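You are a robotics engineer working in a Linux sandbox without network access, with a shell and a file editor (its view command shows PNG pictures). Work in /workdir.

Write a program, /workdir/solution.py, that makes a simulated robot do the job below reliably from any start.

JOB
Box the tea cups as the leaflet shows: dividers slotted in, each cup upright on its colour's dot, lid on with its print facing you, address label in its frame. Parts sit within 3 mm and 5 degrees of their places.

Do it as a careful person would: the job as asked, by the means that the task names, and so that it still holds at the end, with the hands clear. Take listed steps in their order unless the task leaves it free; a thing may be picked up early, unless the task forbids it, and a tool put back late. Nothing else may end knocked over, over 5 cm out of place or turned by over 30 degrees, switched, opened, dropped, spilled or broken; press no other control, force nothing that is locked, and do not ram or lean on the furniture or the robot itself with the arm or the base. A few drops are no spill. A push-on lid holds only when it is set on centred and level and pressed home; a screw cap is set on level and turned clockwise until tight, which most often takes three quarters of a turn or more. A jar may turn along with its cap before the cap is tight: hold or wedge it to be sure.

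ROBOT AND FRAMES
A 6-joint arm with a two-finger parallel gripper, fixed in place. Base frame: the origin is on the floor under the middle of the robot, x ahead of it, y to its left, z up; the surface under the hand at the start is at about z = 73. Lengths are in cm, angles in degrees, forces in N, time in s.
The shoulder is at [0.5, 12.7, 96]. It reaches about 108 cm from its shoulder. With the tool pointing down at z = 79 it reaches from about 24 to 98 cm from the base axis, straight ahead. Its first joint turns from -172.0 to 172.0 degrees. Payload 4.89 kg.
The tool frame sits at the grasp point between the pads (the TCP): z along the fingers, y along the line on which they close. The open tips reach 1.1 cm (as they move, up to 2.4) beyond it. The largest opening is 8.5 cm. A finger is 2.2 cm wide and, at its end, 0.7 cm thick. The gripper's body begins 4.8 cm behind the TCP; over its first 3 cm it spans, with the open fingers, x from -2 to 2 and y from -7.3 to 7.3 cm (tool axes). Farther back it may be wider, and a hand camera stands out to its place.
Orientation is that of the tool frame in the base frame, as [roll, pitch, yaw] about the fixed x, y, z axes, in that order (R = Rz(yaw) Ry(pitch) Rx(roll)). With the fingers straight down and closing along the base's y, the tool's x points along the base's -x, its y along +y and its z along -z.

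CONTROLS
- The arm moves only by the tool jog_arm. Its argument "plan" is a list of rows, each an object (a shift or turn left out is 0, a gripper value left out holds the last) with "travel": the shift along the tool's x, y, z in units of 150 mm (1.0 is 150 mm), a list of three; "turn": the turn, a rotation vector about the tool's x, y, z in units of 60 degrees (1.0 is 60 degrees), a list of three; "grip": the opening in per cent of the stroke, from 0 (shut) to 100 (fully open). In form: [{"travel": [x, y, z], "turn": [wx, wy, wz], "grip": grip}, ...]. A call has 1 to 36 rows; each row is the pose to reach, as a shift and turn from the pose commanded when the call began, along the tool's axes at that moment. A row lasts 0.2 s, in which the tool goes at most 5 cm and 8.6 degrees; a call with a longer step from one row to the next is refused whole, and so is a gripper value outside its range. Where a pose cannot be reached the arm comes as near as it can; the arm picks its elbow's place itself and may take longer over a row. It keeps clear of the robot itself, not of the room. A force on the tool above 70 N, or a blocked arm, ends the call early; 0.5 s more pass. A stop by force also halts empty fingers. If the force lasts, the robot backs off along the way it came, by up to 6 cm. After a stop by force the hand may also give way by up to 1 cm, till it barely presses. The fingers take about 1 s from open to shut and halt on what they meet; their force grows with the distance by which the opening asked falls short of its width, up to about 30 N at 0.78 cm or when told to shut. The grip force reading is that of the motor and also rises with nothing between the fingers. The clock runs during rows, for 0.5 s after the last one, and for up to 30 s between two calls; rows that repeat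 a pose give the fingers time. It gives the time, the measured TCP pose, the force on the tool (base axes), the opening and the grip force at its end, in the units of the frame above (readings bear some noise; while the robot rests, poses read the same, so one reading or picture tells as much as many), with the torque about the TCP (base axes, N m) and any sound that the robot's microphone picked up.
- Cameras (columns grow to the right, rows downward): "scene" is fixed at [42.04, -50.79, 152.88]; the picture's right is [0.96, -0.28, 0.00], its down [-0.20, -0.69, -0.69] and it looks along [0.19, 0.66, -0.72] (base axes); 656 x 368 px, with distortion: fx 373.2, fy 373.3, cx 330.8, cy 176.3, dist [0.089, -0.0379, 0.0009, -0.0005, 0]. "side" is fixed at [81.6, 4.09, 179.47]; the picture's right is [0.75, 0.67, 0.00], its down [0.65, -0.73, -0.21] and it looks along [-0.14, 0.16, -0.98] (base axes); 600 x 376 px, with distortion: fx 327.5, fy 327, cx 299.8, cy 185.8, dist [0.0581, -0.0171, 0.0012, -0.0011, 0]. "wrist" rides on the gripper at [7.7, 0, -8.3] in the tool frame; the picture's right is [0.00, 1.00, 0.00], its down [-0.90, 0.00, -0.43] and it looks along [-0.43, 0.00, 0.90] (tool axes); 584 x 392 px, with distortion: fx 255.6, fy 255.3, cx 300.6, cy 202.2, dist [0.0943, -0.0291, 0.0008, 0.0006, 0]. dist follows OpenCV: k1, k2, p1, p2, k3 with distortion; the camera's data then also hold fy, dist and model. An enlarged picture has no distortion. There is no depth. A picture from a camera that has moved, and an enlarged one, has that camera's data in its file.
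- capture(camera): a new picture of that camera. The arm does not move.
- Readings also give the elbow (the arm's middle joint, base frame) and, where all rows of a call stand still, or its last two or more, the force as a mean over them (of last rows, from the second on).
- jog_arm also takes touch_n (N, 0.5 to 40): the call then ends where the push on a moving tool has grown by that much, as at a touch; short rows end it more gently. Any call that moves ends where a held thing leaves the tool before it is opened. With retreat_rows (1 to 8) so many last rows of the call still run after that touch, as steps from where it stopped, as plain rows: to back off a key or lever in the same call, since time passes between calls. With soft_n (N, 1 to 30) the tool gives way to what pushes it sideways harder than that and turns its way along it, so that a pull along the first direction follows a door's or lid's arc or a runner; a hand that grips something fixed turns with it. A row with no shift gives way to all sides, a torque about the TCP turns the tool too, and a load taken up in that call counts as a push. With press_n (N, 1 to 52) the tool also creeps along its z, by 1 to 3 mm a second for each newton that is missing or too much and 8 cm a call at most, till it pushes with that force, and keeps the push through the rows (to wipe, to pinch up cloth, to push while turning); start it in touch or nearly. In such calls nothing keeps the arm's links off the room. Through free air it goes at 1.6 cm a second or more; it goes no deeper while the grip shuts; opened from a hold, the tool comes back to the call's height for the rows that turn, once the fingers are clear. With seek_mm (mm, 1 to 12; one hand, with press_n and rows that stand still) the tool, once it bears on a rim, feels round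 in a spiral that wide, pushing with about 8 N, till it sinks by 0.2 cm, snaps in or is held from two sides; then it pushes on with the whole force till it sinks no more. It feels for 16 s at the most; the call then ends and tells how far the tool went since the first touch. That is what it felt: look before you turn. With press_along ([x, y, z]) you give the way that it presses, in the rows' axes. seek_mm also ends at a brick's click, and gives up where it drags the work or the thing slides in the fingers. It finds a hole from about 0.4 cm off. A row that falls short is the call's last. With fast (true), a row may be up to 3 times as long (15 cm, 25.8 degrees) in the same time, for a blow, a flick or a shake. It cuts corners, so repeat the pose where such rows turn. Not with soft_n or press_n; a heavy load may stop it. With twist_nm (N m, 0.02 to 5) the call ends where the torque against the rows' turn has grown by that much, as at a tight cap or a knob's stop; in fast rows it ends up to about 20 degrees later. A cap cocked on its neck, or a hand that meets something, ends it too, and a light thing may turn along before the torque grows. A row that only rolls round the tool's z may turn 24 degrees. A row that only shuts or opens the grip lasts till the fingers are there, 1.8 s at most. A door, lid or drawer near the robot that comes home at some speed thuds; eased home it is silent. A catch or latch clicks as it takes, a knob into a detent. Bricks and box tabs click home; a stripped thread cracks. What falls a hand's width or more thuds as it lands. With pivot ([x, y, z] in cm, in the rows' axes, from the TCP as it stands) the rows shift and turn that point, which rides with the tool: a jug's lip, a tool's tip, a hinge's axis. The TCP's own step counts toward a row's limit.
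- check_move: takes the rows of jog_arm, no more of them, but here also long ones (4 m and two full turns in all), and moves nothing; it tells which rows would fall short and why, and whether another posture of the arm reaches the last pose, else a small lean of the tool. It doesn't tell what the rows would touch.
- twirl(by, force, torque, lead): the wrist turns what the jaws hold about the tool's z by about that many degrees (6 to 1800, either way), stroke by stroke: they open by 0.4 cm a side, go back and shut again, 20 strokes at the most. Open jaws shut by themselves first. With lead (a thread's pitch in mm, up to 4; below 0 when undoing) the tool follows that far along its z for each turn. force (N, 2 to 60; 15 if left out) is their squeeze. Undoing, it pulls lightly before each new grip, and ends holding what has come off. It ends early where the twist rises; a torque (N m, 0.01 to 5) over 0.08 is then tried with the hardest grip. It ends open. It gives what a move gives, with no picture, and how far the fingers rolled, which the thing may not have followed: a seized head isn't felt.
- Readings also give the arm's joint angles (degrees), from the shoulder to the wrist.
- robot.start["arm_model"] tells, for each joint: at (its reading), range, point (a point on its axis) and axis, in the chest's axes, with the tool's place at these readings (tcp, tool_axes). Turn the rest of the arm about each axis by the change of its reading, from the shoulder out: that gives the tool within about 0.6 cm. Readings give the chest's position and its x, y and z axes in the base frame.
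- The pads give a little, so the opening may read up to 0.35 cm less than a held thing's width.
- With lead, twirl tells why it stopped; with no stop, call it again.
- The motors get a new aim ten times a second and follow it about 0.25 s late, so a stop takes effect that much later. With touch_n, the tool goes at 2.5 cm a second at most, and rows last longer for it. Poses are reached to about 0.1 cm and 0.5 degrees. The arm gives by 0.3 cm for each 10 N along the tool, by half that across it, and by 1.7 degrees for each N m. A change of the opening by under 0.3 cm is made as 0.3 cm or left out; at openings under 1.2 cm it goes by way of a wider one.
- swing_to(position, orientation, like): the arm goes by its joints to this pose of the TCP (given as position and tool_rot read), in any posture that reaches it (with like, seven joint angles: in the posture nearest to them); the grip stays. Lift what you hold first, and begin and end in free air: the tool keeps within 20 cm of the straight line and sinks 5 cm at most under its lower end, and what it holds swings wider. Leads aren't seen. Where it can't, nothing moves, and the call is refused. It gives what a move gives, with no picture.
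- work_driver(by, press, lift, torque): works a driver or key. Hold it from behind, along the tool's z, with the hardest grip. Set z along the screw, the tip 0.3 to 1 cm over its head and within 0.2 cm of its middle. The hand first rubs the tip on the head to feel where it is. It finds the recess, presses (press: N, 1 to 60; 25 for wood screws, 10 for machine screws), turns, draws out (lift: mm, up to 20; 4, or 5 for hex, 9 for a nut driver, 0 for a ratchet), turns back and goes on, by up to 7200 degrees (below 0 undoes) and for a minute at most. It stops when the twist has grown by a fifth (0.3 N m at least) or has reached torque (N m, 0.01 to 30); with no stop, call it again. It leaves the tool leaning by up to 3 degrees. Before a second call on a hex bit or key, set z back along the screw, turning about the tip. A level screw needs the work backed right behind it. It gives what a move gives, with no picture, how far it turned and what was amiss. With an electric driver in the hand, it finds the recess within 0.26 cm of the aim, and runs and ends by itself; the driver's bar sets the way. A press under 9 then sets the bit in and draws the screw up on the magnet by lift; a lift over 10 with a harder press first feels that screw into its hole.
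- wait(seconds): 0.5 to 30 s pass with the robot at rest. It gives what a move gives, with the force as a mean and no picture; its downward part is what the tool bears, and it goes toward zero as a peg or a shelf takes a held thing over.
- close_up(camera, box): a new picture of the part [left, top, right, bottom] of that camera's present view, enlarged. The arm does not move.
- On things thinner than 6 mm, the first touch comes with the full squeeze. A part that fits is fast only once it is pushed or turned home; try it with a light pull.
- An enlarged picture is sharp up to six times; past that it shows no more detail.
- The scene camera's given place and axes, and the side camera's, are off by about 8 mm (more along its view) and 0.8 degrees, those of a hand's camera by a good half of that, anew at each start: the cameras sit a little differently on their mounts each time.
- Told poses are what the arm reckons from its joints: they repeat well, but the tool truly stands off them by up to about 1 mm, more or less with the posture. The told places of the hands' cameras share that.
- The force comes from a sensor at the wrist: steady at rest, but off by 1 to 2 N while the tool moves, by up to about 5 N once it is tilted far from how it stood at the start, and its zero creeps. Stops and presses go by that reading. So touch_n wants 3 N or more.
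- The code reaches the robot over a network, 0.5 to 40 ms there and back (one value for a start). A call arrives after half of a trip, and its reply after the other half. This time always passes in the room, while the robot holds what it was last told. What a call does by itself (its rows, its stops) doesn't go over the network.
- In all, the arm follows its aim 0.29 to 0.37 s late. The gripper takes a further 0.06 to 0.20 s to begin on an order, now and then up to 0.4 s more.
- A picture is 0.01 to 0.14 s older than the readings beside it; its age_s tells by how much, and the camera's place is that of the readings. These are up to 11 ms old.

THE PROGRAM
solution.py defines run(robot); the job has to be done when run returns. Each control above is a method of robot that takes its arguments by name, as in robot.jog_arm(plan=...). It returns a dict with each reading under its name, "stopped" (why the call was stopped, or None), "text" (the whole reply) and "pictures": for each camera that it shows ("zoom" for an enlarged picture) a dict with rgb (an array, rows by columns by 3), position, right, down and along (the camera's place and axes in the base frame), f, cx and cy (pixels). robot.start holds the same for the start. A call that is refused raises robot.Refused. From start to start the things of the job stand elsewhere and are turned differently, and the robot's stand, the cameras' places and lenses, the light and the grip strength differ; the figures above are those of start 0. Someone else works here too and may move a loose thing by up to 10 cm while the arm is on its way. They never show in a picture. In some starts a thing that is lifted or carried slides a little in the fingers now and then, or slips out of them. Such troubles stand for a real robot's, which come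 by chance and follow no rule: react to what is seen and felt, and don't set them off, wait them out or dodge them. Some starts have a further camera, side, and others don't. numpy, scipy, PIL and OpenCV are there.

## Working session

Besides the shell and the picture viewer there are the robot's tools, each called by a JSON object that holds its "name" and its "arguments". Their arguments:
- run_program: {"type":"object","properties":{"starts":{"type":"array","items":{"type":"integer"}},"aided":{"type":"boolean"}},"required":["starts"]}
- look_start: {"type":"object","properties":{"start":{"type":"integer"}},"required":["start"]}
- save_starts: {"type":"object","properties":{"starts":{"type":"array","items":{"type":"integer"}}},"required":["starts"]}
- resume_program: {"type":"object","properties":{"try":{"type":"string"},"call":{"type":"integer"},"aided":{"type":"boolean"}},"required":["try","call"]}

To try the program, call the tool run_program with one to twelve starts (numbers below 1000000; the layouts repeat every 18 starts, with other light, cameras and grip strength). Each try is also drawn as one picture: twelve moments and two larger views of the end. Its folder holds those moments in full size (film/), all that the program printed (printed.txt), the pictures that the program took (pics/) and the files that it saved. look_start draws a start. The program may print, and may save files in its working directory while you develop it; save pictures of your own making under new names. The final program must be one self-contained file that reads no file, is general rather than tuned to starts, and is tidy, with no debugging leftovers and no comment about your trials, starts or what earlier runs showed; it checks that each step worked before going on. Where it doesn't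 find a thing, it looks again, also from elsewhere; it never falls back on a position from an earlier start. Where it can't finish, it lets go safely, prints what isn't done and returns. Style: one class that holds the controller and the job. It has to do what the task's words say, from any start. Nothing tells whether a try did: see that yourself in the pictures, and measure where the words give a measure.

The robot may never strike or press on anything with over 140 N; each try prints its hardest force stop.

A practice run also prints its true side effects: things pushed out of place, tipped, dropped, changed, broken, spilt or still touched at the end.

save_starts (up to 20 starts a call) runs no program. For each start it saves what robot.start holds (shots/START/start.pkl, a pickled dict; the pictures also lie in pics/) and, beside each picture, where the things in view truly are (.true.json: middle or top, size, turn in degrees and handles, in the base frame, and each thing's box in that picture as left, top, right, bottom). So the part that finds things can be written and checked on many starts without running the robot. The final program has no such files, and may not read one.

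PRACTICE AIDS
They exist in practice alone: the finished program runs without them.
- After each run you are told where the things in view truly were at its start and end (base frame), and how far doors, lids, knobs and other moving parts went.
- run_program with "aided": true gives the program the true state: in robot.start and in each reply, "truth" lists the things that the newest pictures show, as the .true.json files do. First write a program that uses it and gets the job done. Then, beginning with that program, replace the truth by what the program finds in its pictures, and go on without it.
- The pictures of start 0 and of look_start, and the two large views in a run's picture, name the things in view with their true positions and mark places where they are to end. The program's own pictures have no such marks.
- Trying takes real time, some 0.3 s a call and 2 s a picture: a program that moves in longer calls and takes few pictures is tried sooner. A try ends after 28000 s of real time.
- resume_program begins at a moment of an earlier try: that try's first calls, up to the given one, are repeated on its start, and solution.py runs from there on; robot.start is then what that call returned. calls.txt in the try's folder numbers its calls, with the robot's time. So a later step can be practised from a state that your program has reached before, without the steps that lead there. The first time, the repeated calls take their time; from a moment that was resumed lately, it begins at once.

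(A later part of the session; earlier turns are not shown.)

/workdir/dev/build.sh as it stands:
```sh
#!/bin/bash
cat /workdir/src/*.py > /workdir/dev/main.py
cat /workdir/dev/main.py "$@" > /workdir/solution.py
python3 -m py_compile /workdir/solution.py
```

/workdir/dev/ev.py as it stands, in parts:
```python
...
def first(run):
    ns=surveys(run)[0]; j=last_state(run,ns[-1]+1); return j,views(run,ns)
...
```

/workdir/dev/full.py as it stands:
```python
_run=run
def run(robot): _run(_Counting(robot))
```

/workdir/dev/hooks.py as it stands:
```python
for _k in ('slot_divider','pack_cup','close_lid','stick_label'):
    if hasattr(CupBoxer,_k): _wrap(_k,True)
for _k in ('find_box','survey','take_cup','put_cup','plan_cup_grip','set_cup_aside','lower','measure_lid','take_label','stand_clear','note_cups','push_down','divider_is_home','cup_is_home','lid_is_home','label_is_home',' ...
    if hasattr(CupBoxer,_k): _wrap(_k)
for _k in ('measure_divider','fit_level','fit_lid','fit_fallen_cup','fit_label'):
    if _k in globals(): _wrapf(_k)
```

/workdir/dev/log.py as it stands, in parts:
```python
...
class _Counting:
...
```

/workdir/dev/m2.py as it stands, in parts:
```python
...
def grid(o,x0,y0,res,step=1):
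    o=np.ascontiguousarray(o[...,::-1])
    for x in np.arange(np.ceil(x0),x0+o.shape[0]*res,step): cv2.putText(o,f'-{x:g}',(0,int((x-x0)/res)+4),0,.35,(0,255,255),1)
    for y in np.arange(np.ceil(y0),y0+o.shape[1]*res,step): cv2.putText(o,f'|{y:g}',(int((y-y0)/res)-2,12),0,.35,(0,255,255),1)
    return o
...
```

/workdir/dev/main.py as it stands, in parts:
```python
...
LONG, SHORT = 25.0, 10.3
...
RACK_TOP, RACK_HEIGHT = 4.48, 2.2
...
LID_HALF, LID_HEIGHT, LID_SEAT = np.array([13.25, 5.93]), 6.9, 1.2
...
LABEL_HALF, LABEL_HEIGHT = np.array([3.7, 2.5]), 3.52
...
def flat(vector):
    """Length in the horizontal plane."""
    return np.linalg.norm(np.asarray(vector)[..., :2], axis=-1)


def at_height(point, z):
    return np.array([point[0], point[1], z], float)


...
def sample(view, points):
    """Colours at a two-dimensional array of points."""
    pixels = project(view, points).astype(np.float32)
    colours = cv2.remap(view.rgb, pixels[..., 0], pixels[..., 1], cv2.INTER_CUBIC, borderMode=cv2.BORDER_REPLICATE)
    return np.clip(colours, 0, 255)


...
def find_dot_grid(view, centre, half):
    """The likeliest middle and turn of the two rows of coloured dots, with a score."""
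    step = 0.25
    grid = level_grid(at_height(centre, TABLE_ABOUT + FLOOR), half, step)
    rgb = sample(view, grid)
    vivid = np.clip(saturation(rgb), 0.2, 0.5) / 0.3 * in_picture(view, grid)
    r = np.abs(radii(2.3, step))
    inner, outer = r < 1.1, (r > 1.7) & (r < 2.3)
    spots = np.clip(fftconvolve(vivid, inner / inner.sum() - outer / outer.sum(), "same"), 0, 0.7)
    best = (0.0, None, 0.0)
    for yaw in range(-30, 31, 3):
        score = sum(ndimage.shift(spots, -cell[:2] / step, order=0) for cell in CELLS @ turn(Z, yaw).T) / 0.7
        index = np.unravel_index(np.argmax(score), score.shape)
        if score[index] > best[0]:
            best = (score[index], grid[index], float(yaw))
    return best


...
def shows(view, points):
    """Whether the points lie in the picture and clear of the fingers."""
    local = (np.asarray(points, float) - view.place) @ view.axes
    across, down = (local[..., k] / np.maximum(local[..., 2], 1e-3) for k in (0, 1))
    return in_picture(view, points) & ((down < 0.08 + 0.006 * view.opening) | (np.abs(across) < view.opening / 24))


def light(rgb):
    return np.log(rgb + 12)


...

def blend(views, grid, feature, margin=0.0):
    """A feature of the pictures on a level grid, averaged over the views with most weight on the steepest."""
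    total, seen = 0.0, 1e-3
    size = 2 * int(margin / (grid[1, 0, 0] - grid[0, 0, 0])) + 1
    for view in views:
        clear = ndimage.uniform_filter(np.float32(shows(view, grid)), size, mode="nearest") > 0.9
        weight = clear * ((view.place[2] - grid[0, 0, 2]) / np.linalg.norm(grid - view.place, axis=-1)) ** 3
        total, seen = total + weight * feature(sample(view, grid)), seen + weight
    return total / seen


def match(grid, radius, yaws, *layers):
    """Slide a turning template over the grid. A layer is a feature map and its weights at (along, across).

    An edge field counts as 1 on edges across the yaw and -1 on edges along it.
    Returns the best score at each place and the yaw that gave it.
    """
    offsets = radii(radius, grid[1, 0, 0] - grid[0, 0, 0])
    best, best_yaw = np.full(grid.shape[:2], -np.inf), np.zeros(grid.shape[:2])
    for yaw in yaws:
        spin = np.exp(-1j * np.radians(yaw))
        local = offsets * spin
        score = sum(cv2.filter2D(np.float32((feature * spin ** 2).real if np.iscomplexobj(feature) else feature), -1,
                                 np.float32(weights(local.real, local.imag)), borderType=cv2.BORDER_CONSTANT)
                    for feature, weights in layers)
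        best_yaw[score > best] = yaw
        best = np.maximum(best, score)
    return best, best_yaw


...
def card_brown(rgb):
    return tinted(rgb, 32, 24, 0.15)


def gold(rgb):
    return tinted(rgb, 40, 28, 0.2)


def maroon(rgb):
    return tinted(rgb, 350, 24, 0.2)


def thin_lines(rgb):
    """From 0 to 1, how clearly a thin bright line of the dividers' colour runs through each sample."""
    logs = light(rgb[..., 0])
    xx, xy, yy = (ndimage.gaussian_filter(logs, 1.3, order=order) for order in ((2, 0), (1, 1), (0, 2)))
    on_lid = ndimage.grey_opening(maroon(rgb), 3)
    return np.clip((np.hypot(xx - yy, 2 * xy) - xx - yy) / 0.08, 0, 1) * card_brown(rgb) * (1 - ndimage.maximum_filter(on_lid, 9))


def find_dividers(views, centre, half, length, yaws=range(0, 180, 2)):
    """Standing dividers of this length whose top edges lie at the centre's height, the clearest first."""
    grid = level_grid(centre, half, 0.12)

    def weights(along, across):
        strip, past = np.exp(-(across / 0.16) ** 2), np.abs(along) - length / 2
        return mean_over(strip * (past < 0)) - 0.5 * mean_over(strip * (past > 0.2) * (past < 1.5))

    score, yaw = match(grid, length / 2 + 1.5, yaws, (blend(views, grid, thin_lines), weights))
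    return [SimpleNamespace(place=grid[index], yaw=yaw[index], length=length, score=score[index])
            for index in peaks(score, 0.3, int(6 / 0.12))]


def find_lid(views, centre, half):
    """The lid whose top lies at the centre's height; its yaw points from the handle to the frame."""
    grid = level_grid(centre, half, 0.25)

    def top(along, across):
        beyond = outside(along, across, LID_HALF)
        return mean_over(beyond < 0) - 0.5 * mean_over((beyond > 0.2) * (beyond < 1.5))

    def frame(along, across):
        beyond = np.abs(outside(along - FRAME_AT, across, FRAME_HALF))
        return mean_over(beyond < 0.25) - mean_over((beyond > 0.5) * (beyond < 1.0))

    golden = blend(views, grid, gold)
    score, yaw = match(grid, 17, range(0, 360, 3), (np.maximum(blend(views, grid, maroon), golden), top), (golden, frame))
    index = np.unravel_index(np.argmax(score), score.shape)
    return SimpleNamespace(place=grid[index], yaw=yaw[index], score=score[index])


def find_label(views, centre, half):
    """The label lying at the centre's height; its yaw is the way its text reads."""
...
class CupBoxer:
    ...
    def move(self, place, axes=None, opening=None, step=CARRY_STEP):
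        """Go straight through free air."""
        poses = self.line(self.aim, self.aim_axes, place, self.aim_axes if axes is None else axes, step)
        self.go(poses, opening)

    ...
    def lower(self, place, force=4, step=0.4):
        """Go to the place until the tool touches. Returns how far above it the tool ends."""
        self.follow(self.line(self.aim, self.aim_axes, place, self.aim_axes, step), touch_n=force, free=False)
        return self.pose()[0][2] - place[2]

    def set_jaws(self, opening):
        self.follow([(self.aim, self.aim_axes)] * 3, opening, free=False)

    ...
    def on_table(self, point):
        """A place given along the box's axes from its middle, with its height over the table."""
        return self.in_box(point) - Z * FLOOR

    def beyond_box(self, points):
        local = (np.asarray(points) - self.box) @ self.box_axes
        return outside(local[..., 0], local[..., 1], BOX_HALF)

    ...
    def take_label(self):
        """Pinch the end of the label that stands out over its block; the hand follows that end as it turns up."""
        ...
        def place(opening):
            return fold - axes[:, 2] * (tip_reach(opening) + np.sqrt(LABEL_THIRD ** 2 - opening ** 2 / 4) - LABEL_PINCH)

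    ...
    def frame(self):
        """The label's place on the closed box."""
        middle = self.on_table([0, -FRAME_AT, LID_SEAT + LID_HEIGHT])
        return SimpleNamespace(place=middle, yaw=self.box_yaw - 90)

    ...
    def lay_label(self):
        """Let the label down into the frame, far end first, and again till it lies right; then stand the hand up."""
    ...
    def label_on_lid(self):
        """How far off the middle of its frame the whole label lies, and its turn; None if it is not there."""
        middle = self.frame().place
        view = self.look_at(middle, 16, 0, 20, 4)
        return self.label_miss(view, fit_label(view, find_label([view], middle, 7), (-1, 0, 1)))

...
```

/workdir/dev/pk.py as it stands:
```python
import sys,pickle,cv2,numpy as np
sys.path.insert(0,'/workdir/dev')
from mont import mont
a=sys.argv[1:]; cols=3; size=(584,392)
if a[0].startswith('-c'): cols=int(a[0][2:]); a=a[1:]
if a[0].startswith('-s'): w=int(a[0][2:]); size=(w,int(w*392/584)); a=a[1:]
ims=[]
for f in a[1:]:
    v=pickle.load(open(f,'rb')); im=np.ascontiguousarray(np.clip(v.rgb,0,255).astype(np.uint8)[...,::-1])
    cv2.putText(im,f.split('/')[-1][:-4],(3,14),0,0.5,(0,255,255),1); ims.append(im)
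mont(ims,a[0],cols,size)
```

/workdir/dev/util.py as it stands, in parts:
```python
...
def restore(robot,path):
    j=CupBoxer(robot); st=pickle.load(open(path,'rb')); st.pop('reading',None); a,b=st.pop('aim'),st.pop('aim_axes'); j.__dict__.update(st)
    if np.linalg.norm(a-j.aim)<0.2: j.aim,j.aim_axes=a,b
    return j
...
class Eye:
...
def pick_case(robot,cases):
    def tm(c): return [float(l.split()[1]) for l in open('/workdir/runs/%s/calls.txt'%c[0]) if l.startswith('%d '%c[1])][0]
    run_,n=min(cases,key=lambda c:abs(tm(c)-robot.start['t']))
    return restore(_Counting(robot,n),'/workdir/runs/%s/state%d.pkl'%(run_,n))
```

View /workdir/v/m.png

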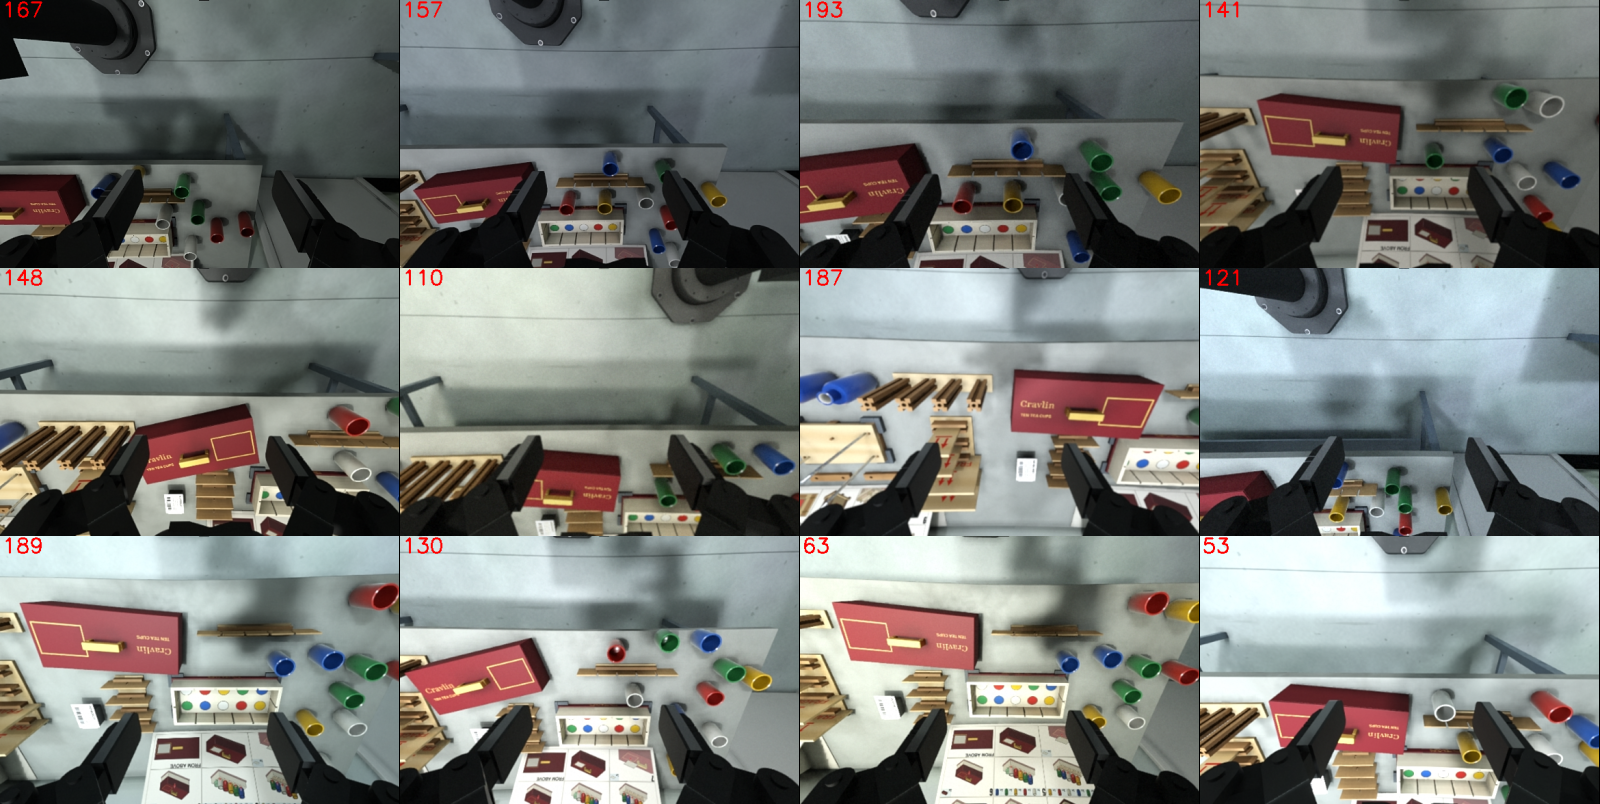

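```bash
cd /workdir && python3 - <<'EOF'
import re
p='src/12_fit.py'; s=open(p).read()
old=s[s.index('def blend('):s.index('def match(')]
new='''def blend(views, grid, feature, margin=0.0):
    """A feature of the pictures on a level grid, averaged over the views; the steepest and least glaring count most."""
    total, seen = 0.0, 1e-4
    step = grid[1, 0, 0] - grid[0, 0, 0]
    for view in views:
        rgb = sample(view, grid)
        clear = ndimage.uniform_filter(np.float32(shows(view, grid)), 2 * int(margin / step) + 1, mode="nearest") > 0.9
        glare = ndimage.uniform_filter(np.float32(rgb.max(-1) > 240), int(4 / step))
        steepness = (view.place[2] - grid[0, 0, 2]) / np.linalg.norm(grid - view.place, axis=-1)
        weight = clear * steepness ** 3 * (1.05 - glare) ** 2
        total, seen = total + weight * feature(rgb), seen + weight
    return total / seen


'''
s=s.replace(old,new)
old=s[s.index('def gold(rgb)'):s.index('def maroon(')]
s=s.replace(old,'')
old=s[s.index('def thin_lines('):s.index('def find_dividers(')]
new='''def thin_lines(rgb):
    """From 0 to 1, how clearly a thin bright line of the dividers' colour runs through each sample."""
    logs = light(rgb[..., :2]).mean(-1)
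    xx, xy, yy = (ndimage.gaussian_filter(logs, 1.3, order=order) for order in ((2, 0), (1, 1), (0, 2)))
    brown = np.maximum(card_brown(rgb), card_brown(ndimage.gaussian_filter(rgb, (2, 2, 0))))
    on_lid = ndimage.maximum_filter(ndimage.grey_opening(maroon(rgb), 3), 9)
    return np.clip((np.hypot(xx - yy, 2 * xy) - xx - yy) / 0.08, 0, 1) * brown * (1 - on_lid)


'''
s=s.replace(old,new)
old=s[s.index('    golden = blend('):s.index('    index = np.unravel_index(np.argmax(score), score.shape)\n    return SimpleNamespace(place=grid[index], yaw=yaw[index], score=score[index])\n\n\ndef find_label')]
new='''    def card(rgb):
        return ndimage.grey_closing(maroon(rgb), 5)

    def gilding(rgb):
        logs = light(rgb[..., 1])
        return np.clip((logs - ndimage.grey_opening(logs, 5)) / 0.4, 0, 1) * ndimage.maximum_filter(maroon(rgb), 5)

    score, yaw = match(grid, 17, range(0, 360, 3), (blend(views, grid, card), top), (blend(views, grid, gilding), frame))
'''
s=s.replace(old,new)
open(p,'w').write(s)
EOF
dev/build.sh dev/log.py dev/full.py
cat > dev/ev2.py <<'EOF'
from ev import *
import main
cases=[('045_start63',1),('045_start63',1.2),('038_start53',1),('038_start53',1.2),('033_start22',1),('033_start23',1),('045_start65',1),('045_start57',1),('033_start18',1),('033_start18',0.7),('037_start38',1),('038_start51',1),('037_start33',1),('045_start56',1)]
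_m=main.match; last=[None]
def m(grid,*a):
    out=_m(grid,*a); last[0]=(grid,out[0]); return out
main.match=m
def second(place,r):
    g,s=last[0]; return s[flat(g-place)>r].max()
for run,gain in cases[int(sys.argv[1])::2]:
    j,vs=first(run)
    for v in vs: v.rgb=np.minimum(v.rgb*gain,np.percentile(v.rgb,99.9,axis=(0,1)).astype(np.float32) if run[-2:] in('63','53') else 255)
    half=np.array([31,46])
    lab=find_label(vs,j.on_table([-4,0,LABEL_HEIGHT]),half-2); tl=j.on_table([3.55,-35.1,0]); g,s=last[0]
    l1,l2=s[flat(g-tl)<1].max(),second(tl,5)
    ds=find_dividers(vs,j.on_table([-4,0,RACK_TOP]),(26,42),SHORT)
    true=[j.on_table([x,-24,0]) for x in (-5,-0.5,4,8.5)]
    t=[max([d.score for d in ds if flat(d.place-p)<1.2],default=0) for p in true]
    f=[d.score for d in ds if min(flat(d.place-p) for p in true)>1.2 and flat(d.place-j.on_table([-17.5,6,0]))>12.5 and j.beyond_box(d.place)>0]
    lo=find_dividers(vs,j.on_table([-4,0,RACK_TOP]),(26,42),LONG)
    lid=find_lid(vs,at_height(j.on_table([-2,0,0]),j.table+LID_HEIGHT),half+4)
    print(run,gain,'label %.2f/%.2f'%(l1,l2),'shorts',np.round(t,2),'false %.2f'%max(f,default=0),'long',[round(d.score,2) for d in lo[:3]],'lid %.2f/%.2f'%(lid.score,second(lid.place,8)),flush=True)
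EOF
cd dev && (python3 ev2.py 0 > /tmp/e0 & python3 ev2.py 1 > /tmp/e1; wait); sort /tmp/e0 /tmp/e1
```

```text
033_start18 0.7 label 1.35/0.61 shorts [0.84 0.8  0.8  0.82] false 0.00 long [np.float64(0.84), np.float64(0.36), np.float64(0.36)] lid 1.74/1.11
033_start18 1 label 1.34/0.60 shorts [0.85 0.81 0.81 0.83] false 0.00 long [np.float64(0.86), np.float64(0.37), np.float64(0.36)] lid 1.75/1.11
033_start22 1 label 1.25/0.61 shorts [0.75 0.77 0.83 0.75] false 0.00 long [np.float64(0.82), np.float64(0.35), np.float64(0.35)] lid 1.52/1.01
033_start23 1 label 1.32/0.85 shorts [0.76 0.79 0.71 0.78] false 0.00 long [np.float64(0.81), np.float64(0.35), np.float64(0.35)] lid 1.78/1.15
037_start33 1 label 1.36/0.58 shorts [0.76 0.83 0.82 0.83] false 0.33 long [np.float64(0.82), np.float64(0.37), np.float64(0.37)] lid 1.64/1.05
037_start38 1 label 1.28/0.59 shorts [0.8  0.73 0.8  0.65] false 0.33 long [np.float64(0.8), np.float64(0.36), np.float64(0.36)] lid 1.63/1.04
038_start51 1 label 1.35/0.61 shorts [0.81 0.78 0.88 0.82] false 0.36 long [np.float64(0.85), np.float64(0.37), np.float64(0.37)] lid 1.64/1.05
038_start53 1 label 0.95/0.72 shorts [0.78 0.82 0.78 0.79] false 0.00 long [np.float64(0.81), np.float64(0.37), np.float64(0.37)] lid 1.64/1.02
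038_start53 1.2 label 0.37/0.75 shorts [0.73 0.8  0.74 0.68] false 0.00 long [np.float64(0.8), np.float64(0.35), np.float64(0.35)] lid 1.65/1.03
045_start56 1 label 1.24/0.56 shorts [0.85 0.83 0.81 0.75] false 0.33 long [np.float64(0.81), np.float64(0.36), np.float64(0.36)] lid 1.75/1.14
045_start57 1 label 1.34/0.56 shorts [0.8  0.77 0.83 0.78] false 0.00 long [np.float64(0.79), np.float64(0.36), np.float64(0.36)] lid 1.54/0.95
045_start63 1 label 1.31/0.89 shorts [0.63 0.66 0.62 0.72] false 0.00 long [np.float64(0.78), np.float64(0.31), np.float64(0.31)] lid 1.55/1.03
045_start63 1.2 label 1.23/0.89 shorts [0.   0.   0.4  0.77] false 0.57 long [np.float64(0.82), np.float64(0.32), np.float64(0.32)] lid 1.48/0.96
045_start65 1 label 1.38/0.73 shorts [0.77 0.77 0.82 0.83] false 0.00 long [np.float64(0.79), np.float64(0.35), np.float64(0.35)] lid 1.57/0.98
```

```bash
cd /workdir && cat dev/util.py; ls -t dev/l*.py | head -5; cat $(ls -t dev/l[0-9]*.py | head -1); sed -n 669,684p runs/045_start54/log.txt | cut -c1-260; grep -h -A9 '> leave_label' runs/045_start5[5678]/log.txt | grep '#.* t' | cut -c1-170
```

```text
import pickle, os
def say(j,tag=''):
    r=j.reading
    print(tag,'t',r['t'],r['position'],r['tool_rot'],'F',r.get('mean force',r['ft_force']),'M',r['moment'],'o',r['opening'],r['finger_force'],r['stopped'],r.get('sound',''))
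def keep(j,name='state.pkl'):
    pickle.dump(dict((k,v) for k,v in vars(j).items() if k not in('robot',)),open(name,'wb'))
def restore(robot,path):
    j=CupBoxer(robot); st=pickle.load(open(path,'rb')); st.pop('reading',None); a,b=st.pop('aim'),st.pop('aim_axes'); j.__dict__.update(st)
    if np.linalg.norm(a-j.aim)<0.2: j.aim,j.aim_axes=a,b
    return j
def snap(j,name,cam='wrist'):
    p=j.robot.capture(camera=cam)['pictures'][cam]; cv2.imwrite(name+'.png',p['rgb'][...,::-1]); v=make_view(p,j.mount if cam=='wrist' else np.zeros(6)); pickle.dump(v,open(name+'.pkl','wb')); return v
def zoom(j,name,view,P,half,cam='wrist'):
    u,v=project(view,P); h=half/((P-view.place)@view.axes[:,2])*view.focal[0]; H,W=view.rgb.shape[:2]
    box=[int(max(0,u-h)),int(max(0,v-h*H/W)),int(min(W,u+h)),int(min(H,v+h*H/W))]
    p=j.robot.close_up(camera=cam,box=box)['pictures']['zoom']; cv2.imwrite(name+'.png',p['rgb'][...,::-1]); v=make_view(p,j.mount if cam=='wrist' else np.zeros(6)); pickle.dump(v,open(name+'.pkl','wb')); return v
def szoom(j,name,P,half,cam='scene'):
    return zoom(j,name,make_view(j.robot.start['pictures'][cam]) if 'pictures' in j.robot.start and cam in j.robot.start['pictures'] else make_view(j.robot.capture(camera=cam)['pictures'][cam]),np.array(P,float),half,cam)
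def slant(az,elev,flip=False):
    az,e=np.radians([az,elev]); z=np.array([np.cos(az)*np.cos(e),np.sin(az)*np.cos(e),-np.sin(e)])
    y=np.array([np.cos(az)*np.sin(e),np.sin(az)*np.sin(e),np.cos(e)])*(-1 if flip else 1)
    return np.array([np.cross(y,z),y,z]).T
class Eye:
    def __init__(s,j):
        s.j=j; s.sv=make_view(j.robot.capture(camera='scene')['pictures']['scene']); s.w=j.look()
    def wview(s):
        p,R=s.j.pose(); v=SimpleNamespace(**vars(s.w)); c,t=np.cos(np.radians(25.4)),np.sin(np.radians(25.4))
        v.place=p+R@CAMERA_AT; v.axes=R@np.array([[0,1,0],[-c,0,-t],[-t,0,c]]).T; return v
    def __call__(s,n,P,hw=6,hs=7,scene=True):
        P=np.array(P,float); say(s.j,n); zoom(s.j,n+'w',s.wview(),P,hw)
        if scene: zoom(s.j,n+'s',s.sv,P,hs,'scene')
def pick_case(robot,cases):
    def tm(c): return [float(l.split()[1]) for l in open('/workdir/runs/%s/calls.txt'%c[0]) if l.startswith('%d '%c[1])][0]
    run_,n=min(cases,key=lambda c:abs(tm(c)-robot.start['t']))
    return restore(_Counting(robot,n),'/workdir/runs/%s/state%d.pkl'%(run_,n))
dev/l5.py
dev/l4.py
dev/lid.py
dev/l3.py
dev/ls.py
def run(robot):
    j=pick_case(robot,[('038_start42',36),('038_start45',36)])
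    for length,y,yaw,off in ((LONG,0,90,(0,0.22)),(SHORT,-7.35,0,(0.2,0)),(SHORT,-2.45,0,(-0.2,0)),(SHORT,2.45,0,(0,0.2)),(SHORT,7.35,0,(0.1,-0.15))):
        top=j.on_table([0,y,FLOOR+DIVIDER_HEIGHT])
        try: j.slot_divider(length,top+[*off,0],j.box_yaw+yaw)
        except Trouble: j.stand_clear()
        print(j.divider_is_home(length,top,j.box_yaw+yaw))
    #323 t 674.7 10  [72.43, 4.83, 84.82] [179.1, 0.1, -179.8] F [0.7, -0.9, 0.0] M [0.09, 0.03, 0.0] o 0.04 28.8 
> leave_label #323
    #324 t 675.9 3  [72.43, 4.83, 84.83] [179.1, 0.1, -179.8] F [0.22, -0.44, -0.15] M [0.07, 0.01, 0.0] o 0.52 0.1 
> lower [72.45, 4.84, 82.43] 8 0.20 #324
    #325 t 678.7 13 {'touch_n': 8} [72.41, 4.83, 83.43] [179.1, 0.0, -179.8] F [0.2, -0.8, 1.3] M [0.14, 0.02, -0.01] o 0.52 0.0 stopped in row 11: the force on the tool changed by as much as was asked; the commanded pose now lies on the r
< lower 1.00
    #326 t 683.9 23  [72.41, 5.64, 86.61] [179.1, 0.1, -179.8] F [-0.6, -0.4, 0.1] M [0.07, -0.09, -0.02] o 0.52 0.0 
    #327 t 685.5 5  [72.42, 5.66, 90.6] [179.1, 0.1, -179.8] F [0.0, -0.7, -0.1] M [0.13, 0.0, -0.01] o 0.52 0.0 
    #328 t 687.0 3  [72.42, 5.66, 90.6] [179.1, 0.1, -179.8] F [-0.02, -0.66, -0.18] M [0.12, -0.01, 0.0] o 0.0 26.9 
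> label_is_home #328
    #329 t 689.0 7  [76.45, 3.7, 86.59] [-180.0, -20.1, -179.9] F [0.8, -1.6, 0.7] M [0.21, 0.09, -0.07] o 8.48 0.1 
  look label_on_lid #330
  = fit_level {place=[72.51, 1.02, 81.04] yaw=271.07 share=1.00}
  = fit_label {place=[72.51, 1.02, 81.04] yaw=271.07 share=1.00}
> label_miss view {place=[72.51, 1.02, 81.04] yaw=271.07 share=1.00} #330
  = fit_level {place=[72.48, 3.8, 81.04] yaw=-89.66 share=0.86}
    #350 t 737.2 3  [82.43, 19.78, 84.92] [178.9, 0.0, -179.8] F [-0.27, 0.57, 0.16] M [-0.13, -0.06, -0.05] o 0.51 0.2 
    #351 t 740.1 13 {'touch_n': 8} [82.42, 19.78, 83.47] [179.0, 0.0, -179.8] F [0.0, 0.5, 0.7] M [-0.03, -0.02, -0.04] o 0.51 0.0 stopped in row 12: the force on the too
    #352 t 745.3 23  [82.43, 20.61, 86.68] [179.0, 0.1, -179.8] F [0.2, 0.1, -0.2] M [-0.01, 0.02, -0.05] o 0.51 0.2 
    #353 t 746.9 5  [82.44, 20.59, 90.69] [179.0, 0.0, -179.8] F [0.1, 0.6, -0.1] M [-0.06, 0.02, -0.03] o 0.51 0.0 
    #354 t 748.5 3  [82.44, 20.59, 90.69] [179.0, 0.0, -179.8] F [0.07, 0.49, -0.21] M [-0.03, 0.01, -0.04] o 0.0 28.9 
    #355 t 750.6 7  [84.97, 18.29, 86.63] [179.8, -19.9, -179.9] F [-0.1, 1.7, -0.4] M [-0.24, -0.01, 0.07] o 8.51 0.0 
    #376 t 772.2 3  [72.63, -35.29, 84.79] [179.0, 0.2, 179.7] F [-0.91, 2.66, 0.51] M [-0.4, -0.13, -0.02] o 0.6 0.0 
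    #377 t 775.0 13 {'touch_n': 8} [72.63, -35.31, 83.46] [179.0, 0.1, 179.7] F [-0.6, 2.4, 1.7] M [-0.31, -0.1, 0.0] o 0.6 0.1 stopped in row 11: the force on the tool c
    #378 t 780.2 23  [72.65, -34.51, 86.62] [179.0, 0.2, 179.7] F [-1.5, 1.9, 0.3] M [-0.28, -0.19, -0.02] o 0.6 0.0 
    #379 t 781.9 5  [72.64, -34.5, 90.62] [179.0, 0.2, 179.7] F [-0.8, 2.3, 0.1] M [-0.33, -0.09, -0.02] o 0.6 0.0 
    #380 t 783.3 3  [72.64, -34.5, 90.62] [179.0, 0.2, 179.7] F [-0.87, 2.38, 0.13] M [-0.34, -0.08, -0.01] o 0.0 26.0 
    #381 t 785.3 7  [76.46, -36.43, 86.51] [179.9, -20.1, -179.9] F [-2.6, 1.5, 0.9] M [-0.2, -0.4, 0.09] o 8.51 0.0 
    #400 t 843.1 3  [77.63, 4.81, 84.48] [179.1, 0.3, -180.0] F [0.68, 0.76, 0.91] M [-0.1, 0.16, 0.02] o 0.61 0.0 
    #401 t 845.6 13 {'touch_n': 8} [77.63, 4.81, 83.38] [179.1, 0.2, -180.0] F [0.7, 0.4, 1.6] M [-0.07, 0.14, 0.01] o 0.61 0.0 stopped in row 10: the force on the tool c
    #402 t 850.9 23  [77.65, 5.55, 86.51] [179.1, 0.3, -180.0] F [1.1, 0.2, 1.1] M [-0.04, 0.22, 0.0] o 0.61 0.1 
    #403 t 852.5 5  [77.68, 5.59, 90.55] [179.1, 0.3, -180.0] F [0.4, 0.4, 0.8] M [-0.08, 0.11, 0.0] o 0.61 0.0 
    #404 t 853.9 3  [77.68, 5.6, 90.55] [179.1, 0.3, -180.0] F [0.36, 0.37, 0.77] M [-0.08, 0.09, 0.0] o 0.0 20.7 
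    #405 t 856.0 7  [81.62, 3.62, 86.47] [-179.9, -20.1, 179.8] F [0.9, 0.5, 0.5] M [-0.07, 0.12, 0.04] o 8.53 0.0 
    #324 t 689.5 3  [82.48, 9.84, 84.83] [179.1, -0.2, 180.0] F [0.71, 0.49, 0.86] M [-0.02, 0.09, 0.01] o 0.53 0.1 
    #325 t 692.3 13 {'touch_n': 8} [82.52, 9.8, 83.44] [179.1, -0.2, 180.0] F [1.3, 0.6, 1.9] M [-0.08, 0.13, 0.0] o 0.53 0.1 stopped in row 11: the force on the tool cha
    #326 t 697.6 23  [82.47, 10.54, 86.61] [179.1, -0.2, 180.0] F [0.4, 0.1, 0.4] M [0.01, 0.07, 0.0] o 0.53 0.1 
    #327 t 699.2 5  [82.48, 10.51, 90.6] [179.1, -0.3, 180.0] F [0.1, 0.4, 0.2] M [-0.04, 0.04, -0.01] o 0.53 0.1 
    #328 t 700.6 3  [82.48, 10.51, 90.61] [179.1, -0.3, 180.0] F [0.23, 0.17, 0.0] M [-0.03, 0.08, -0.01] o 0.0 26.8 
    #329 t 702.7 7  [86.48, 8.59, 86.64] [179.9, -19.7, 179.9] F [-0.6, 1.1, 0.5] M [-0.1, -0.08, 0.04] o 8.52 0.1 
```

```bash
cd /workdir && cat > dev/l6.py <<'EOF'
def run(robot):
    j=pick_case(robot,[('045_start54',308)])
    j.take_label()
    j.lay_label()
    e=Eye(j); P=j.frame().place+[0,0.5,0.7]
    e('a',P)
    j.set_jaws(0.6); e('b',P)
    j.lower(j.aim - Z * 0.7, 8, 0.2); e('c',P)
    j.lower(j.aim - Z * 1.7, 8, 0.2); e('d',P)
    j.move(j.aim + j.box_axes @ [0, 0.8, 3.2], step=0.15); e('e',P)
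    j.move(j.aim+Z*4); print(j.label_on_lid())
EOF
dev/build.sh dev/log.py dev/util.py dev/l6.py; cat dev/mont.py
```

```text
import sys,cv2,numpy as np
def mont(files,out,cols=3,size=(584,392),rot=False):
    ims=[]
    for f in files:
        im=cv2.imread(f) if isinstance(f,str) else f
        if im is None: im=np.zeros((size[1],size[0],3),np.uint8)
        if rot: im=im[::-1,::-1]
        s=min(size[0]/im.shape[1],size[1]/im.shape[0]); im=cv2.resize(im,None,fx=s,fy=s,interpolation=cv2.INTER_AREA if s<1 else cv2.INTER_CUBIC)
        c=np.zeros((size[1],size[0],3),np.uint8); c[:im.shape[0],:im.shape[1]]=im[:size[1],:size[0]]
        if isinstance(f,str): cv2.putText(c,'/'.join(f.split('/')[-2:])[:-4],(3,14),0,0.5,(0,255,255),1)
        ims.append(c)
    while len(ims)%cols: ims.append(np.zeros_like(ims[0]))
    cv2.imwrite(out,np.vstack([np.hstack(ims[i:i+cols]) for i in range(0,len(ims),cols)]))
if __name__=='__main__':
    a=sys.argv[1:]; rot='-r' in a; a=[x for x in a if x!='-r']
    cols=3; size=(584,392)
    if a[0].startswith('-c'): cols=int(a[0][2:]); a=a[1:]
    if a[0].startswith('-s'): w=int(a[0][2:]); size=(w,int(w*392/584)); a=a[1:]
    mont(a[1:],a[0],cols,size,rot)
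```

{"name": "resume_program", "arguments": {"try": "045_start54", "call": 308}}

```text
start 54: the program ran to its end; ended at 689 s after 34 calls; force stops 0; side effects: none; picture: runs/051_start54/film.png
truly, at the start (base frame, cm): long divider middle [55.0, 18.0, 75.5], turned -90.0 degrees; short divider middle [67.5, -12.0, 75.5], turned -90.0 degrees; short divider middle [72.0, -12.0, 75.5], turned -90.0 degrees; short divider middle [76.5, -12.0, 75.5], turned -90.0 degrees; short divider middle [81.0, -12.0, 75.5], turned -90.0 degrees; blue tea cup middle [61.6, 8.8, 76.1], turned 17.0 degrees; green tea cup middle [62.6, 32.5, 76.1], turned -168.0 degrees; yellow tea cup middle [60.2, 24.6, 76.1], turned 45.0 degrees; red tea cup middle [54.4, 36.4, 76.1], turned -79.0 degrees; white tea cup middle [67.7, 50.1, 76.1], turned 64.0 degrees; yellow tea cup middle [71.0, 30.6, 76.1], turned 104.0 degrees; red tea cup middle [48.1, 27.6, 76.1], turned -131.0 degrees; white tea cup middle [88.9, 45.8, 76.1], turned -142.0 degrees; blue tea cup middle [59.2, 45.9, 76.1], turned 154.0 degrees; green tea cup middle [80.8, 34.0, 76.1], turned -167.0 degrees; gift box lid middle [55.2, -13.0, 77.8], turned -84.0 degrees
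truly, at the end (base frame, cm): long divider middle [72.5, 12.0, 76.2], turned -90.0 degrees; short divider middle [72.5, 9.6, 76.2], turned 0.0 degrees; short divider middle [72.5, 14.5, 76.2], turned 0.0 degrees; short divider middle [72.4, 19.4, 76.2], turned 0.0 degrees; short divider middle [72.5, 4.7, 76.2], turned 0.0 degrees; blue tea cup middle [74.9, 7.1, 77.3], turned -4.0 degrees; green tea cup middle [74.9, 2.2, 77.3], turned -165.0 degrees; yellow tea cup middle [75.0, 21.8, 77.3], turned 46.0 degrees; red tea cup middle [70.1, 7.1, 77.3], turned -79.0 degrees; white tea cup middle [75.0, 12.0, 77.3], turned 63.0 degrees; yellow tea cup middle [70.0, 12.0, 77.3], turned 119.0 degrees; red tea cup middle [74.9, 16.9, 77.3], turned -131.0 degrees; white tea cup middle [70.1, 2.2, 77.3], turned -142.0 degrees; blue tea cup middle [70.0, 21.9, 77.3], turned 155.0 degrees; green tea cup middle [70.1, 16.9, 77.3], turned -162.0 degrees; gift box lid middle [72.5, 12.1, 79.0], turned -90.0 degrees
a t 675.0 [72.49, 4.82, 84.81] [178.9, 0.1, -179.9] F [0.4, -1.0, -0.4] M [0.17, 0.03, 0.0] o 0.04 28.1 None 
b t 676.3 [72.47, 4.82, 84.78] [178.9, 0.1, -179.9] F [0.09, -0.81, -0.12] M [0.16, 0.04, 0.0] o 0.52 0.0 None 
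c t 677.8 [72.44, 4.85, 84.1] [178.9, 0.0, -179.9] F [0.0, -0.8, 0.1] M [0.13, 0.01, 0.0] o 0.52 0.0 None 
d t 679.7 [72.45, 4.82, 83.44] [178.9, 0.0, -179.9] F [0.7, -0.3, 1.7] M [0.09, 0.06, 0.01] o 0.52 0.0 stopped in row 7: the force on the tool changed by as much as was asked; the commanded pose now lies on the row's line, as far along as the tool got 
e t 685.0 [72.44, 5.65, 86.62] [178.9, 0.1, -179.9] F [0.2, -0.4, -0.2] M [0.06, -0.03, -0.01] o 0.52 0.0 None 
(array([0.02669905, 0.0596991 , 0.        ]), np.float64(0.31973365072008164))
```

```bash
cd /workdir && python3 dev/mont.py -c5 -s380 v/m.png runs/051_start54/{a,b,c,d,e}w.png runs/051_start54/{a,b,c,d,e}s.png; cat > dev/l7.py <<'EOF'
def run(robot):
    j=restore(_Counting(robot,0),'/workdir/runs/045_start54/state308.pkl')
    e=Eye(j); P=j.frame().place+[0,0.5,0.7]
    e('a',P)
EOF
dev/build.sh dev/log.py dev/util.py dev/l7.py
```

```text
(no output)
```

View /workdir/v/m.png

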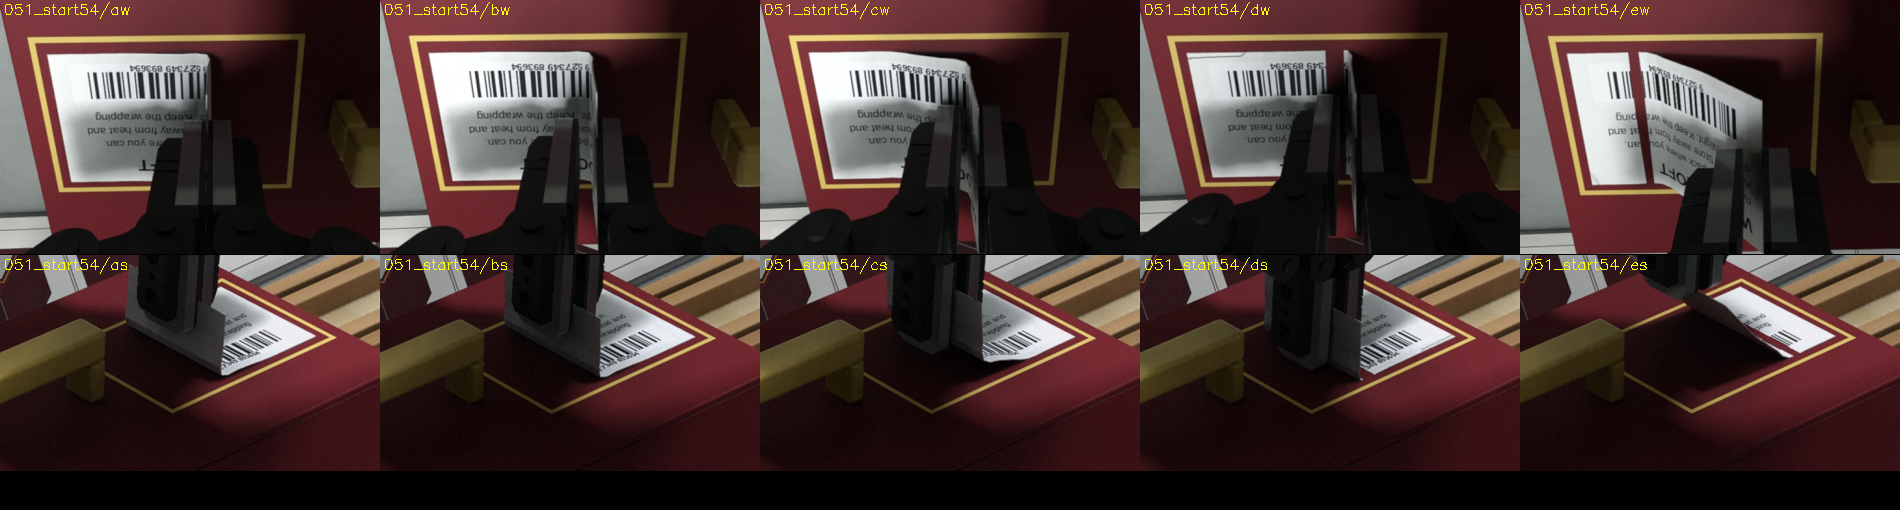

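{"name": "resume_program", "arguments": {"try": "045_start54", "call": 323}}

```text
start 54: the program ran to its end; ended at 675 s after 4 calls; force stops 0; side effects: cb label is still touched; picture: runs/052_start54/film.png
truly, at the start (base frame, cm): long divider middle [55.0, 18.0, 75.5], turned -90.0 degrees; short divider middle [67.5, -12.0, 75.5], turned -90.0 degrees; short divider middle [72.0, -12.0, 75.5], turned -90.0 degrees; short divider middle [76.5, -12.0, 75.5], turned -90.0 degrees; short divider middle [81.0, -12.0, 75.5], turned -90.0 degrees; blue tea cup middle [61.6, 8.8, 76.1], turned 17.0 degrees; green tea cup middle [62.6, 32.5, 76.1], turned -168.0 degrees; yellow tea cup middle [60.2, 24.6, 76.1], turned 45.0 degrees; red tea cup middle [54.4, 36.4, 76.1], turned -79.0 degrees; white tea cup middle [67.7, 50.1, 76.1], turned 64.0 degrees; yellow tea cup middle [71.0, 30.6, 76.1], turned 104.0 degrees; red tea cup middle [48.1, 27.6, 76.1], turned -131.0 degrees; white tea cup middle [88.9, 45.8, 76.1], turned -142.0 degrees; blue tea cup middle [59.2, 45.9, 76.1], turned 154.0 degrees; green tea cup middle [80.8, 34.0, 76.1], turned -167.0 degrees; gift box lid middle [55.2, -13.0, 77.8], turned -84.0 degrees
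truly, at the end (base frame, cm): gift box lid middle [72.6, 12.1, 79.0], turned -90.0 degrees; white address label middle [72.5, 2.3, 82.3], turned -90.0 degrees; gift box middle [72.5, 12.0, 75.6], turned -90.0 degrees; cup set leaflet middle [93.4, 4.8, 86.3], turned -88.0 degrees; grooved post middle [53.5, -34.0, 79.5], turned -90.0 degrees
a t 674.7 [72.43, 4.83, 84.9] [179.0, 0.0, -179.6] F [-0.2, -0.7, -0.2] M [0.14, 0.02, 0.0] o 0.04 28.8 None
```

```bash
cd /workdir && python3 dev/pk.py -c1 v/t.png runs/045_start54/v322_lay_label.pkl; python3 dev/mont.py -c3 -s584 v/m.png v/t.png runs/052_start54/a{w,s}.png
```

```text
(no output)
```

View /workdir/v/m.png

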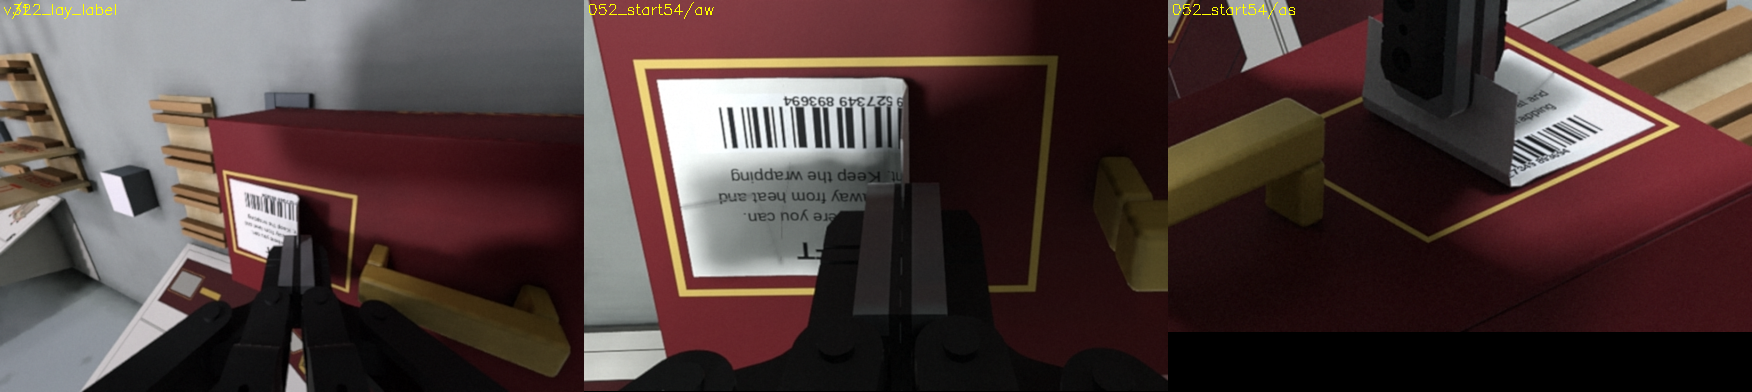

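{"name": "resume_program", "arguments": {"try": "045_start54", "call": 324}}

```text
start 54: the program ran to its end; ended at 676 s after 4 calls; force stops 0; side effects: cb label is still touched; picture: runs/053_start54/film.png
truly, at the start (base frame, cm): long divider middle [55.0, 18.0, 75.5], turned -90.0 degrees; short divider middle [67.5, -12.0, 75.5], turned -90.0 degrees; short divider middle [72.0, -12.0, 75.5], turned -90.0 degrees; short divider middle [76.5, -12.0, 75.5], turned -90.0 degrees; short divider middle [81.0, -12.0, 75.5], turned -90.0 degrees; blue tea cup middle [61.6, 8.8, 76.1], turned 17.0 degrees; green tea cup middle [62.6, 32.5, 76.1], turned -168.0 degrees; yellow tea cup middle [60.2, 24.6, 76.1], turned 45.0 degrees; red tea cup middle [54.4, 36.4, 76.1], turned -79.0 degrees; white tea cup middle [67.7, 50.1, 76.1], turned 64.0 degrees; yellow tea cup middle [71.0, 30.6, 76.1], turned 104.0 degrees; red tea cup middle [48.1, 27.6, 76.1], turned -131.0 degrees; white tea cup middle [88.9, 45.8, 76.1], turned -142.0 degrees; blue tea cup middle [59.2, 45.9, 76.1], turned 154.0 degrees; green tea cup middle [80.8, 34.0, 76.1], turned -167.0 degrees; gift box lid middle [55.2, -13.0, 77.8], turned -84.0 degrees
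truly, at the end (base frame, cm): gift box lid middle [72.6, 12.1, 79.0], turned -90.0 degrees; white address label middle [72.5, 2.5, 82.3], turned -90.0 degrees; gift box middle [72.5, 12.0, 75.6], turned -90.0 degrees; cup set leaflet middle [93.4, 4.8, 86.3], turned -88.0 degrees; grooved post middle [53.5, -34.0, 79.5], turned -90.0 degrees
a t 675.9 [72.43, 4.82, 84.85] [179.0, 0.0, -179.6] F [-0.47, -0.58, -0.01] M [0.09, -0.07, 0.01] o 0.52 0.0 None
```

{"name": "resume_program", "arguments": {"try": "045_start54", "call": 325}}

```text
start 54: the program ran to its end; ended at 679 s after 4 calls; force stops 0; side effects: cb label is still touched; picture: runs/054_start54/film.png
truly, at the start (base frame, cm): long divider middle [55.0, 18.0, 75.5], turned -90.0 degrees; short divider middle [67.5, -12.0, 75.5], turned -90.0 degrees; short divider middle [72.0, -12.0, 75.5], turned -90.0 degrees; short divider middle [76.5, -12.0, 75.5], turned -90.0 degrees; short divider middle [81.0, -12.0, 75.5], turned -90.0 degrees; blue tea cup middle [61.6, 8.8, 76.1], turned 17.0 degrees; green tea cup middle [62.6, 32.5, 76.1], turned -168.0 degrees; yellow tea cup middle [60.2, 24.6, 76.1], turned 45.0 degrees; red tea cup middle [54.4, 36.4, 76.1], turned -79.0 degrees; white tea cup middle [67.7, 50.1, 76.1], turned 64.0 degrees; yellow tea cup middle [71.0, 30.6, 76.1], turned 104.0 degrees; red tea cup middle [48.1, 27.6, 76.1], turned -131.0 degrees; white tea cup middle [88.9, 45.8, 76.1], turned -142.0 degrees; blue tea cup middle [59.2, 45.9, 76.1], turned 154.0 degrees; green tea cup middle [80.8, 34.0, 76.1], turned -167.0 degrees; gift box lid middle [55.2, -13.0, 77.8], turned -84.0 degrees
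truly, at the end (base frame, cm): gift box lid middle [72.6, 12.1, 79.0], turned -90.0 degrees; white address label middle [72.5, 2.5, 82.2], turned -90.0 degrees; gift box middle [72.5, 12.0, 75.6], turned -90.0 degrees; cup set leaflet middle [93.4, 4.8, 86.3], turned -88.0 degrees; grooved post middle [53.5, -34.0, 79.5], turned -90.0 degrees
a t 678.7 [72.42, 4.82, 83.44] [179.0, 0.0, -179.6] F [0.6, -0.9, 1.4] M [0.16, 0.03, 0.0] o 0.52 0.1 stopped in row 11: the force on the tool changed by as much as was asked; the commanded pose now lies on the row's line, as far along as the tool got
```

{"name": "resume_program", "arguments": {"try": "045_start54", "call": 326}}

```text
start 54: the program ran to its end; ended at 684 s after 4 calls; force stops 0; side effects: none; picture: runs/055_start54/film.png
truly, at the start (base frame, cm): long divider middle [55.0, 18.0, 75.5], turned -90.0 degrees; short divider middle [67.5, -12.0, 75.5], turned -90.0 degrees; short divider middle [72.0, -12.0, 75.5], turned -90.0 degrees; short divider middle [76.5, -12.0, 75.5], turned -90.0 degrees; short divider middle [81.0, -12.0, 75.5], turned -90.0 degrees; blue tea cup middle [61.6, 8.8, 76.1], turned 17.0 degrees; green tea cup middle [62.6, 32.5, 76.1], turned -168.0 degrees; yellow tea cup middle [60.2, 24.6, 76.1], turned 45.0 degrees; red tea cup middle [54.4, 36.4, 76.1], turned -79.0 degrees; white tea cup middle [67.7, 50.1, 76.1], turned 64.0 degrees; yellow tea cup middle [71.0, 30.6, 76.1], turned 104.0 degrees; red tea cup middle [48.1, 27.6, 76.1], turned -131.0 degrees; white tea cup middle [88.9, 45.8, 76.1], turned -142.0 degrees; blue tea cup middle [59.2, 45.9, 76.1], turned 154.0 degrees; green tea cup middle [80.8, 34.0, 76.1], turned -167.0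 degrees; gift box lid middle [55.2, -13.0, 77.8], turned -84.0 degrees
truly, at the end (base frame, cm): gift box lid middle [72.6, 12.1, 79.0], turned -90.0 degrees; white address label middle [72.5, 3.6, 81.0], turned -90.0 degrees; gift box middle [72.5, 12.0, 75.6], turned -90.0 degrees; cup set leaflet middle [93.4, 4.8, 86.3], turned -88.0 degrees; grooved post middle [53.5, -34.0, 79.5], turned -90.0 degrees
a t 683.9 [72.39, 5.64, 86.63] [179.0, 0.0, -179.6] F [-0.2, -0.4, 0.0] M [0.07, -0.03, -0.02] o 0.52 0.1 None
```

{"name": "resume_program", "arguments": {"try": "045_start54", "call": 330}}

```text
start 54: the program ran to its end; ended at 689 s after 4 calls; force stops 0; side effects: none; picture: runs/056_start54/film.png
truly, at the start (base frame, cm): long divider middle [55.0, 18.0, 75.5], turned -90.0 degrees; short divider middle [67.5, -12.0, 75.5], turned -90.0 degrees; short divider middle [72.0, -12.0, 75.5], turned -90.0 degrees; short divider middle [76.5, -12.0, 75.5], turned -90.0 degrees; short divider middle [81.0, -12.0, 75.5], turned -90.0 degrees; blue tea cup middle [61.6, 8.8, 76.1], turned 17.0 degrees; green tea cup middle [62.6, 32.5, 76.1], turned -168.0 degrees; yellow tea cup middle [60.2, 24.6, 76.1], turned 45.0 degrees; red tea cup middle [54.4, 36.4, 76.1], turned -79.0 degrees; white tea cup middle [67.7, 50.1, 76.1], turned 64.0 degrees; yellow tea cup middle [71.0, 30.6, 76.1], turned 104.0 degrees; red tea cup middle [48.1, 27.6, 76.1], turned -131.0 degrees; white tea cup middle [88.9, 45.8, 76.1], turned -142.0 degrees; blue tea cup middle [59.2, 45.9, 76.1], turned 154.0 degrees; green tea cup middle [80.8, 34.0, 76.1], turned -167.0 degrees; gift box lid middle [55.2, -13.0, 77.8], turned -84.0 degrees
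truly, at the end (base frame, cm): gift box lid middle [72.6, 12.1, 79.0], turned -90.0 degrees; white address label middle [72.5, 3.6, 81.0], turned -90.0 degrees; gift box middle [72.5, 12.0, 75.6], turned -90.0 degrees; cup set leaflet middle [93.4, 4.8, 86.3], turned -88.0 degrees; grooved post middle [53.5, -34.0, 79.5], turned -90.0 degrees
a t 689.0 [76.43, 3.65, 86.62] [179.8, -20.2, -179.8] F [0.9, -1.5, 0.5] M [0.21, 0.12, -0.07] o 8.48 0.1 None
```

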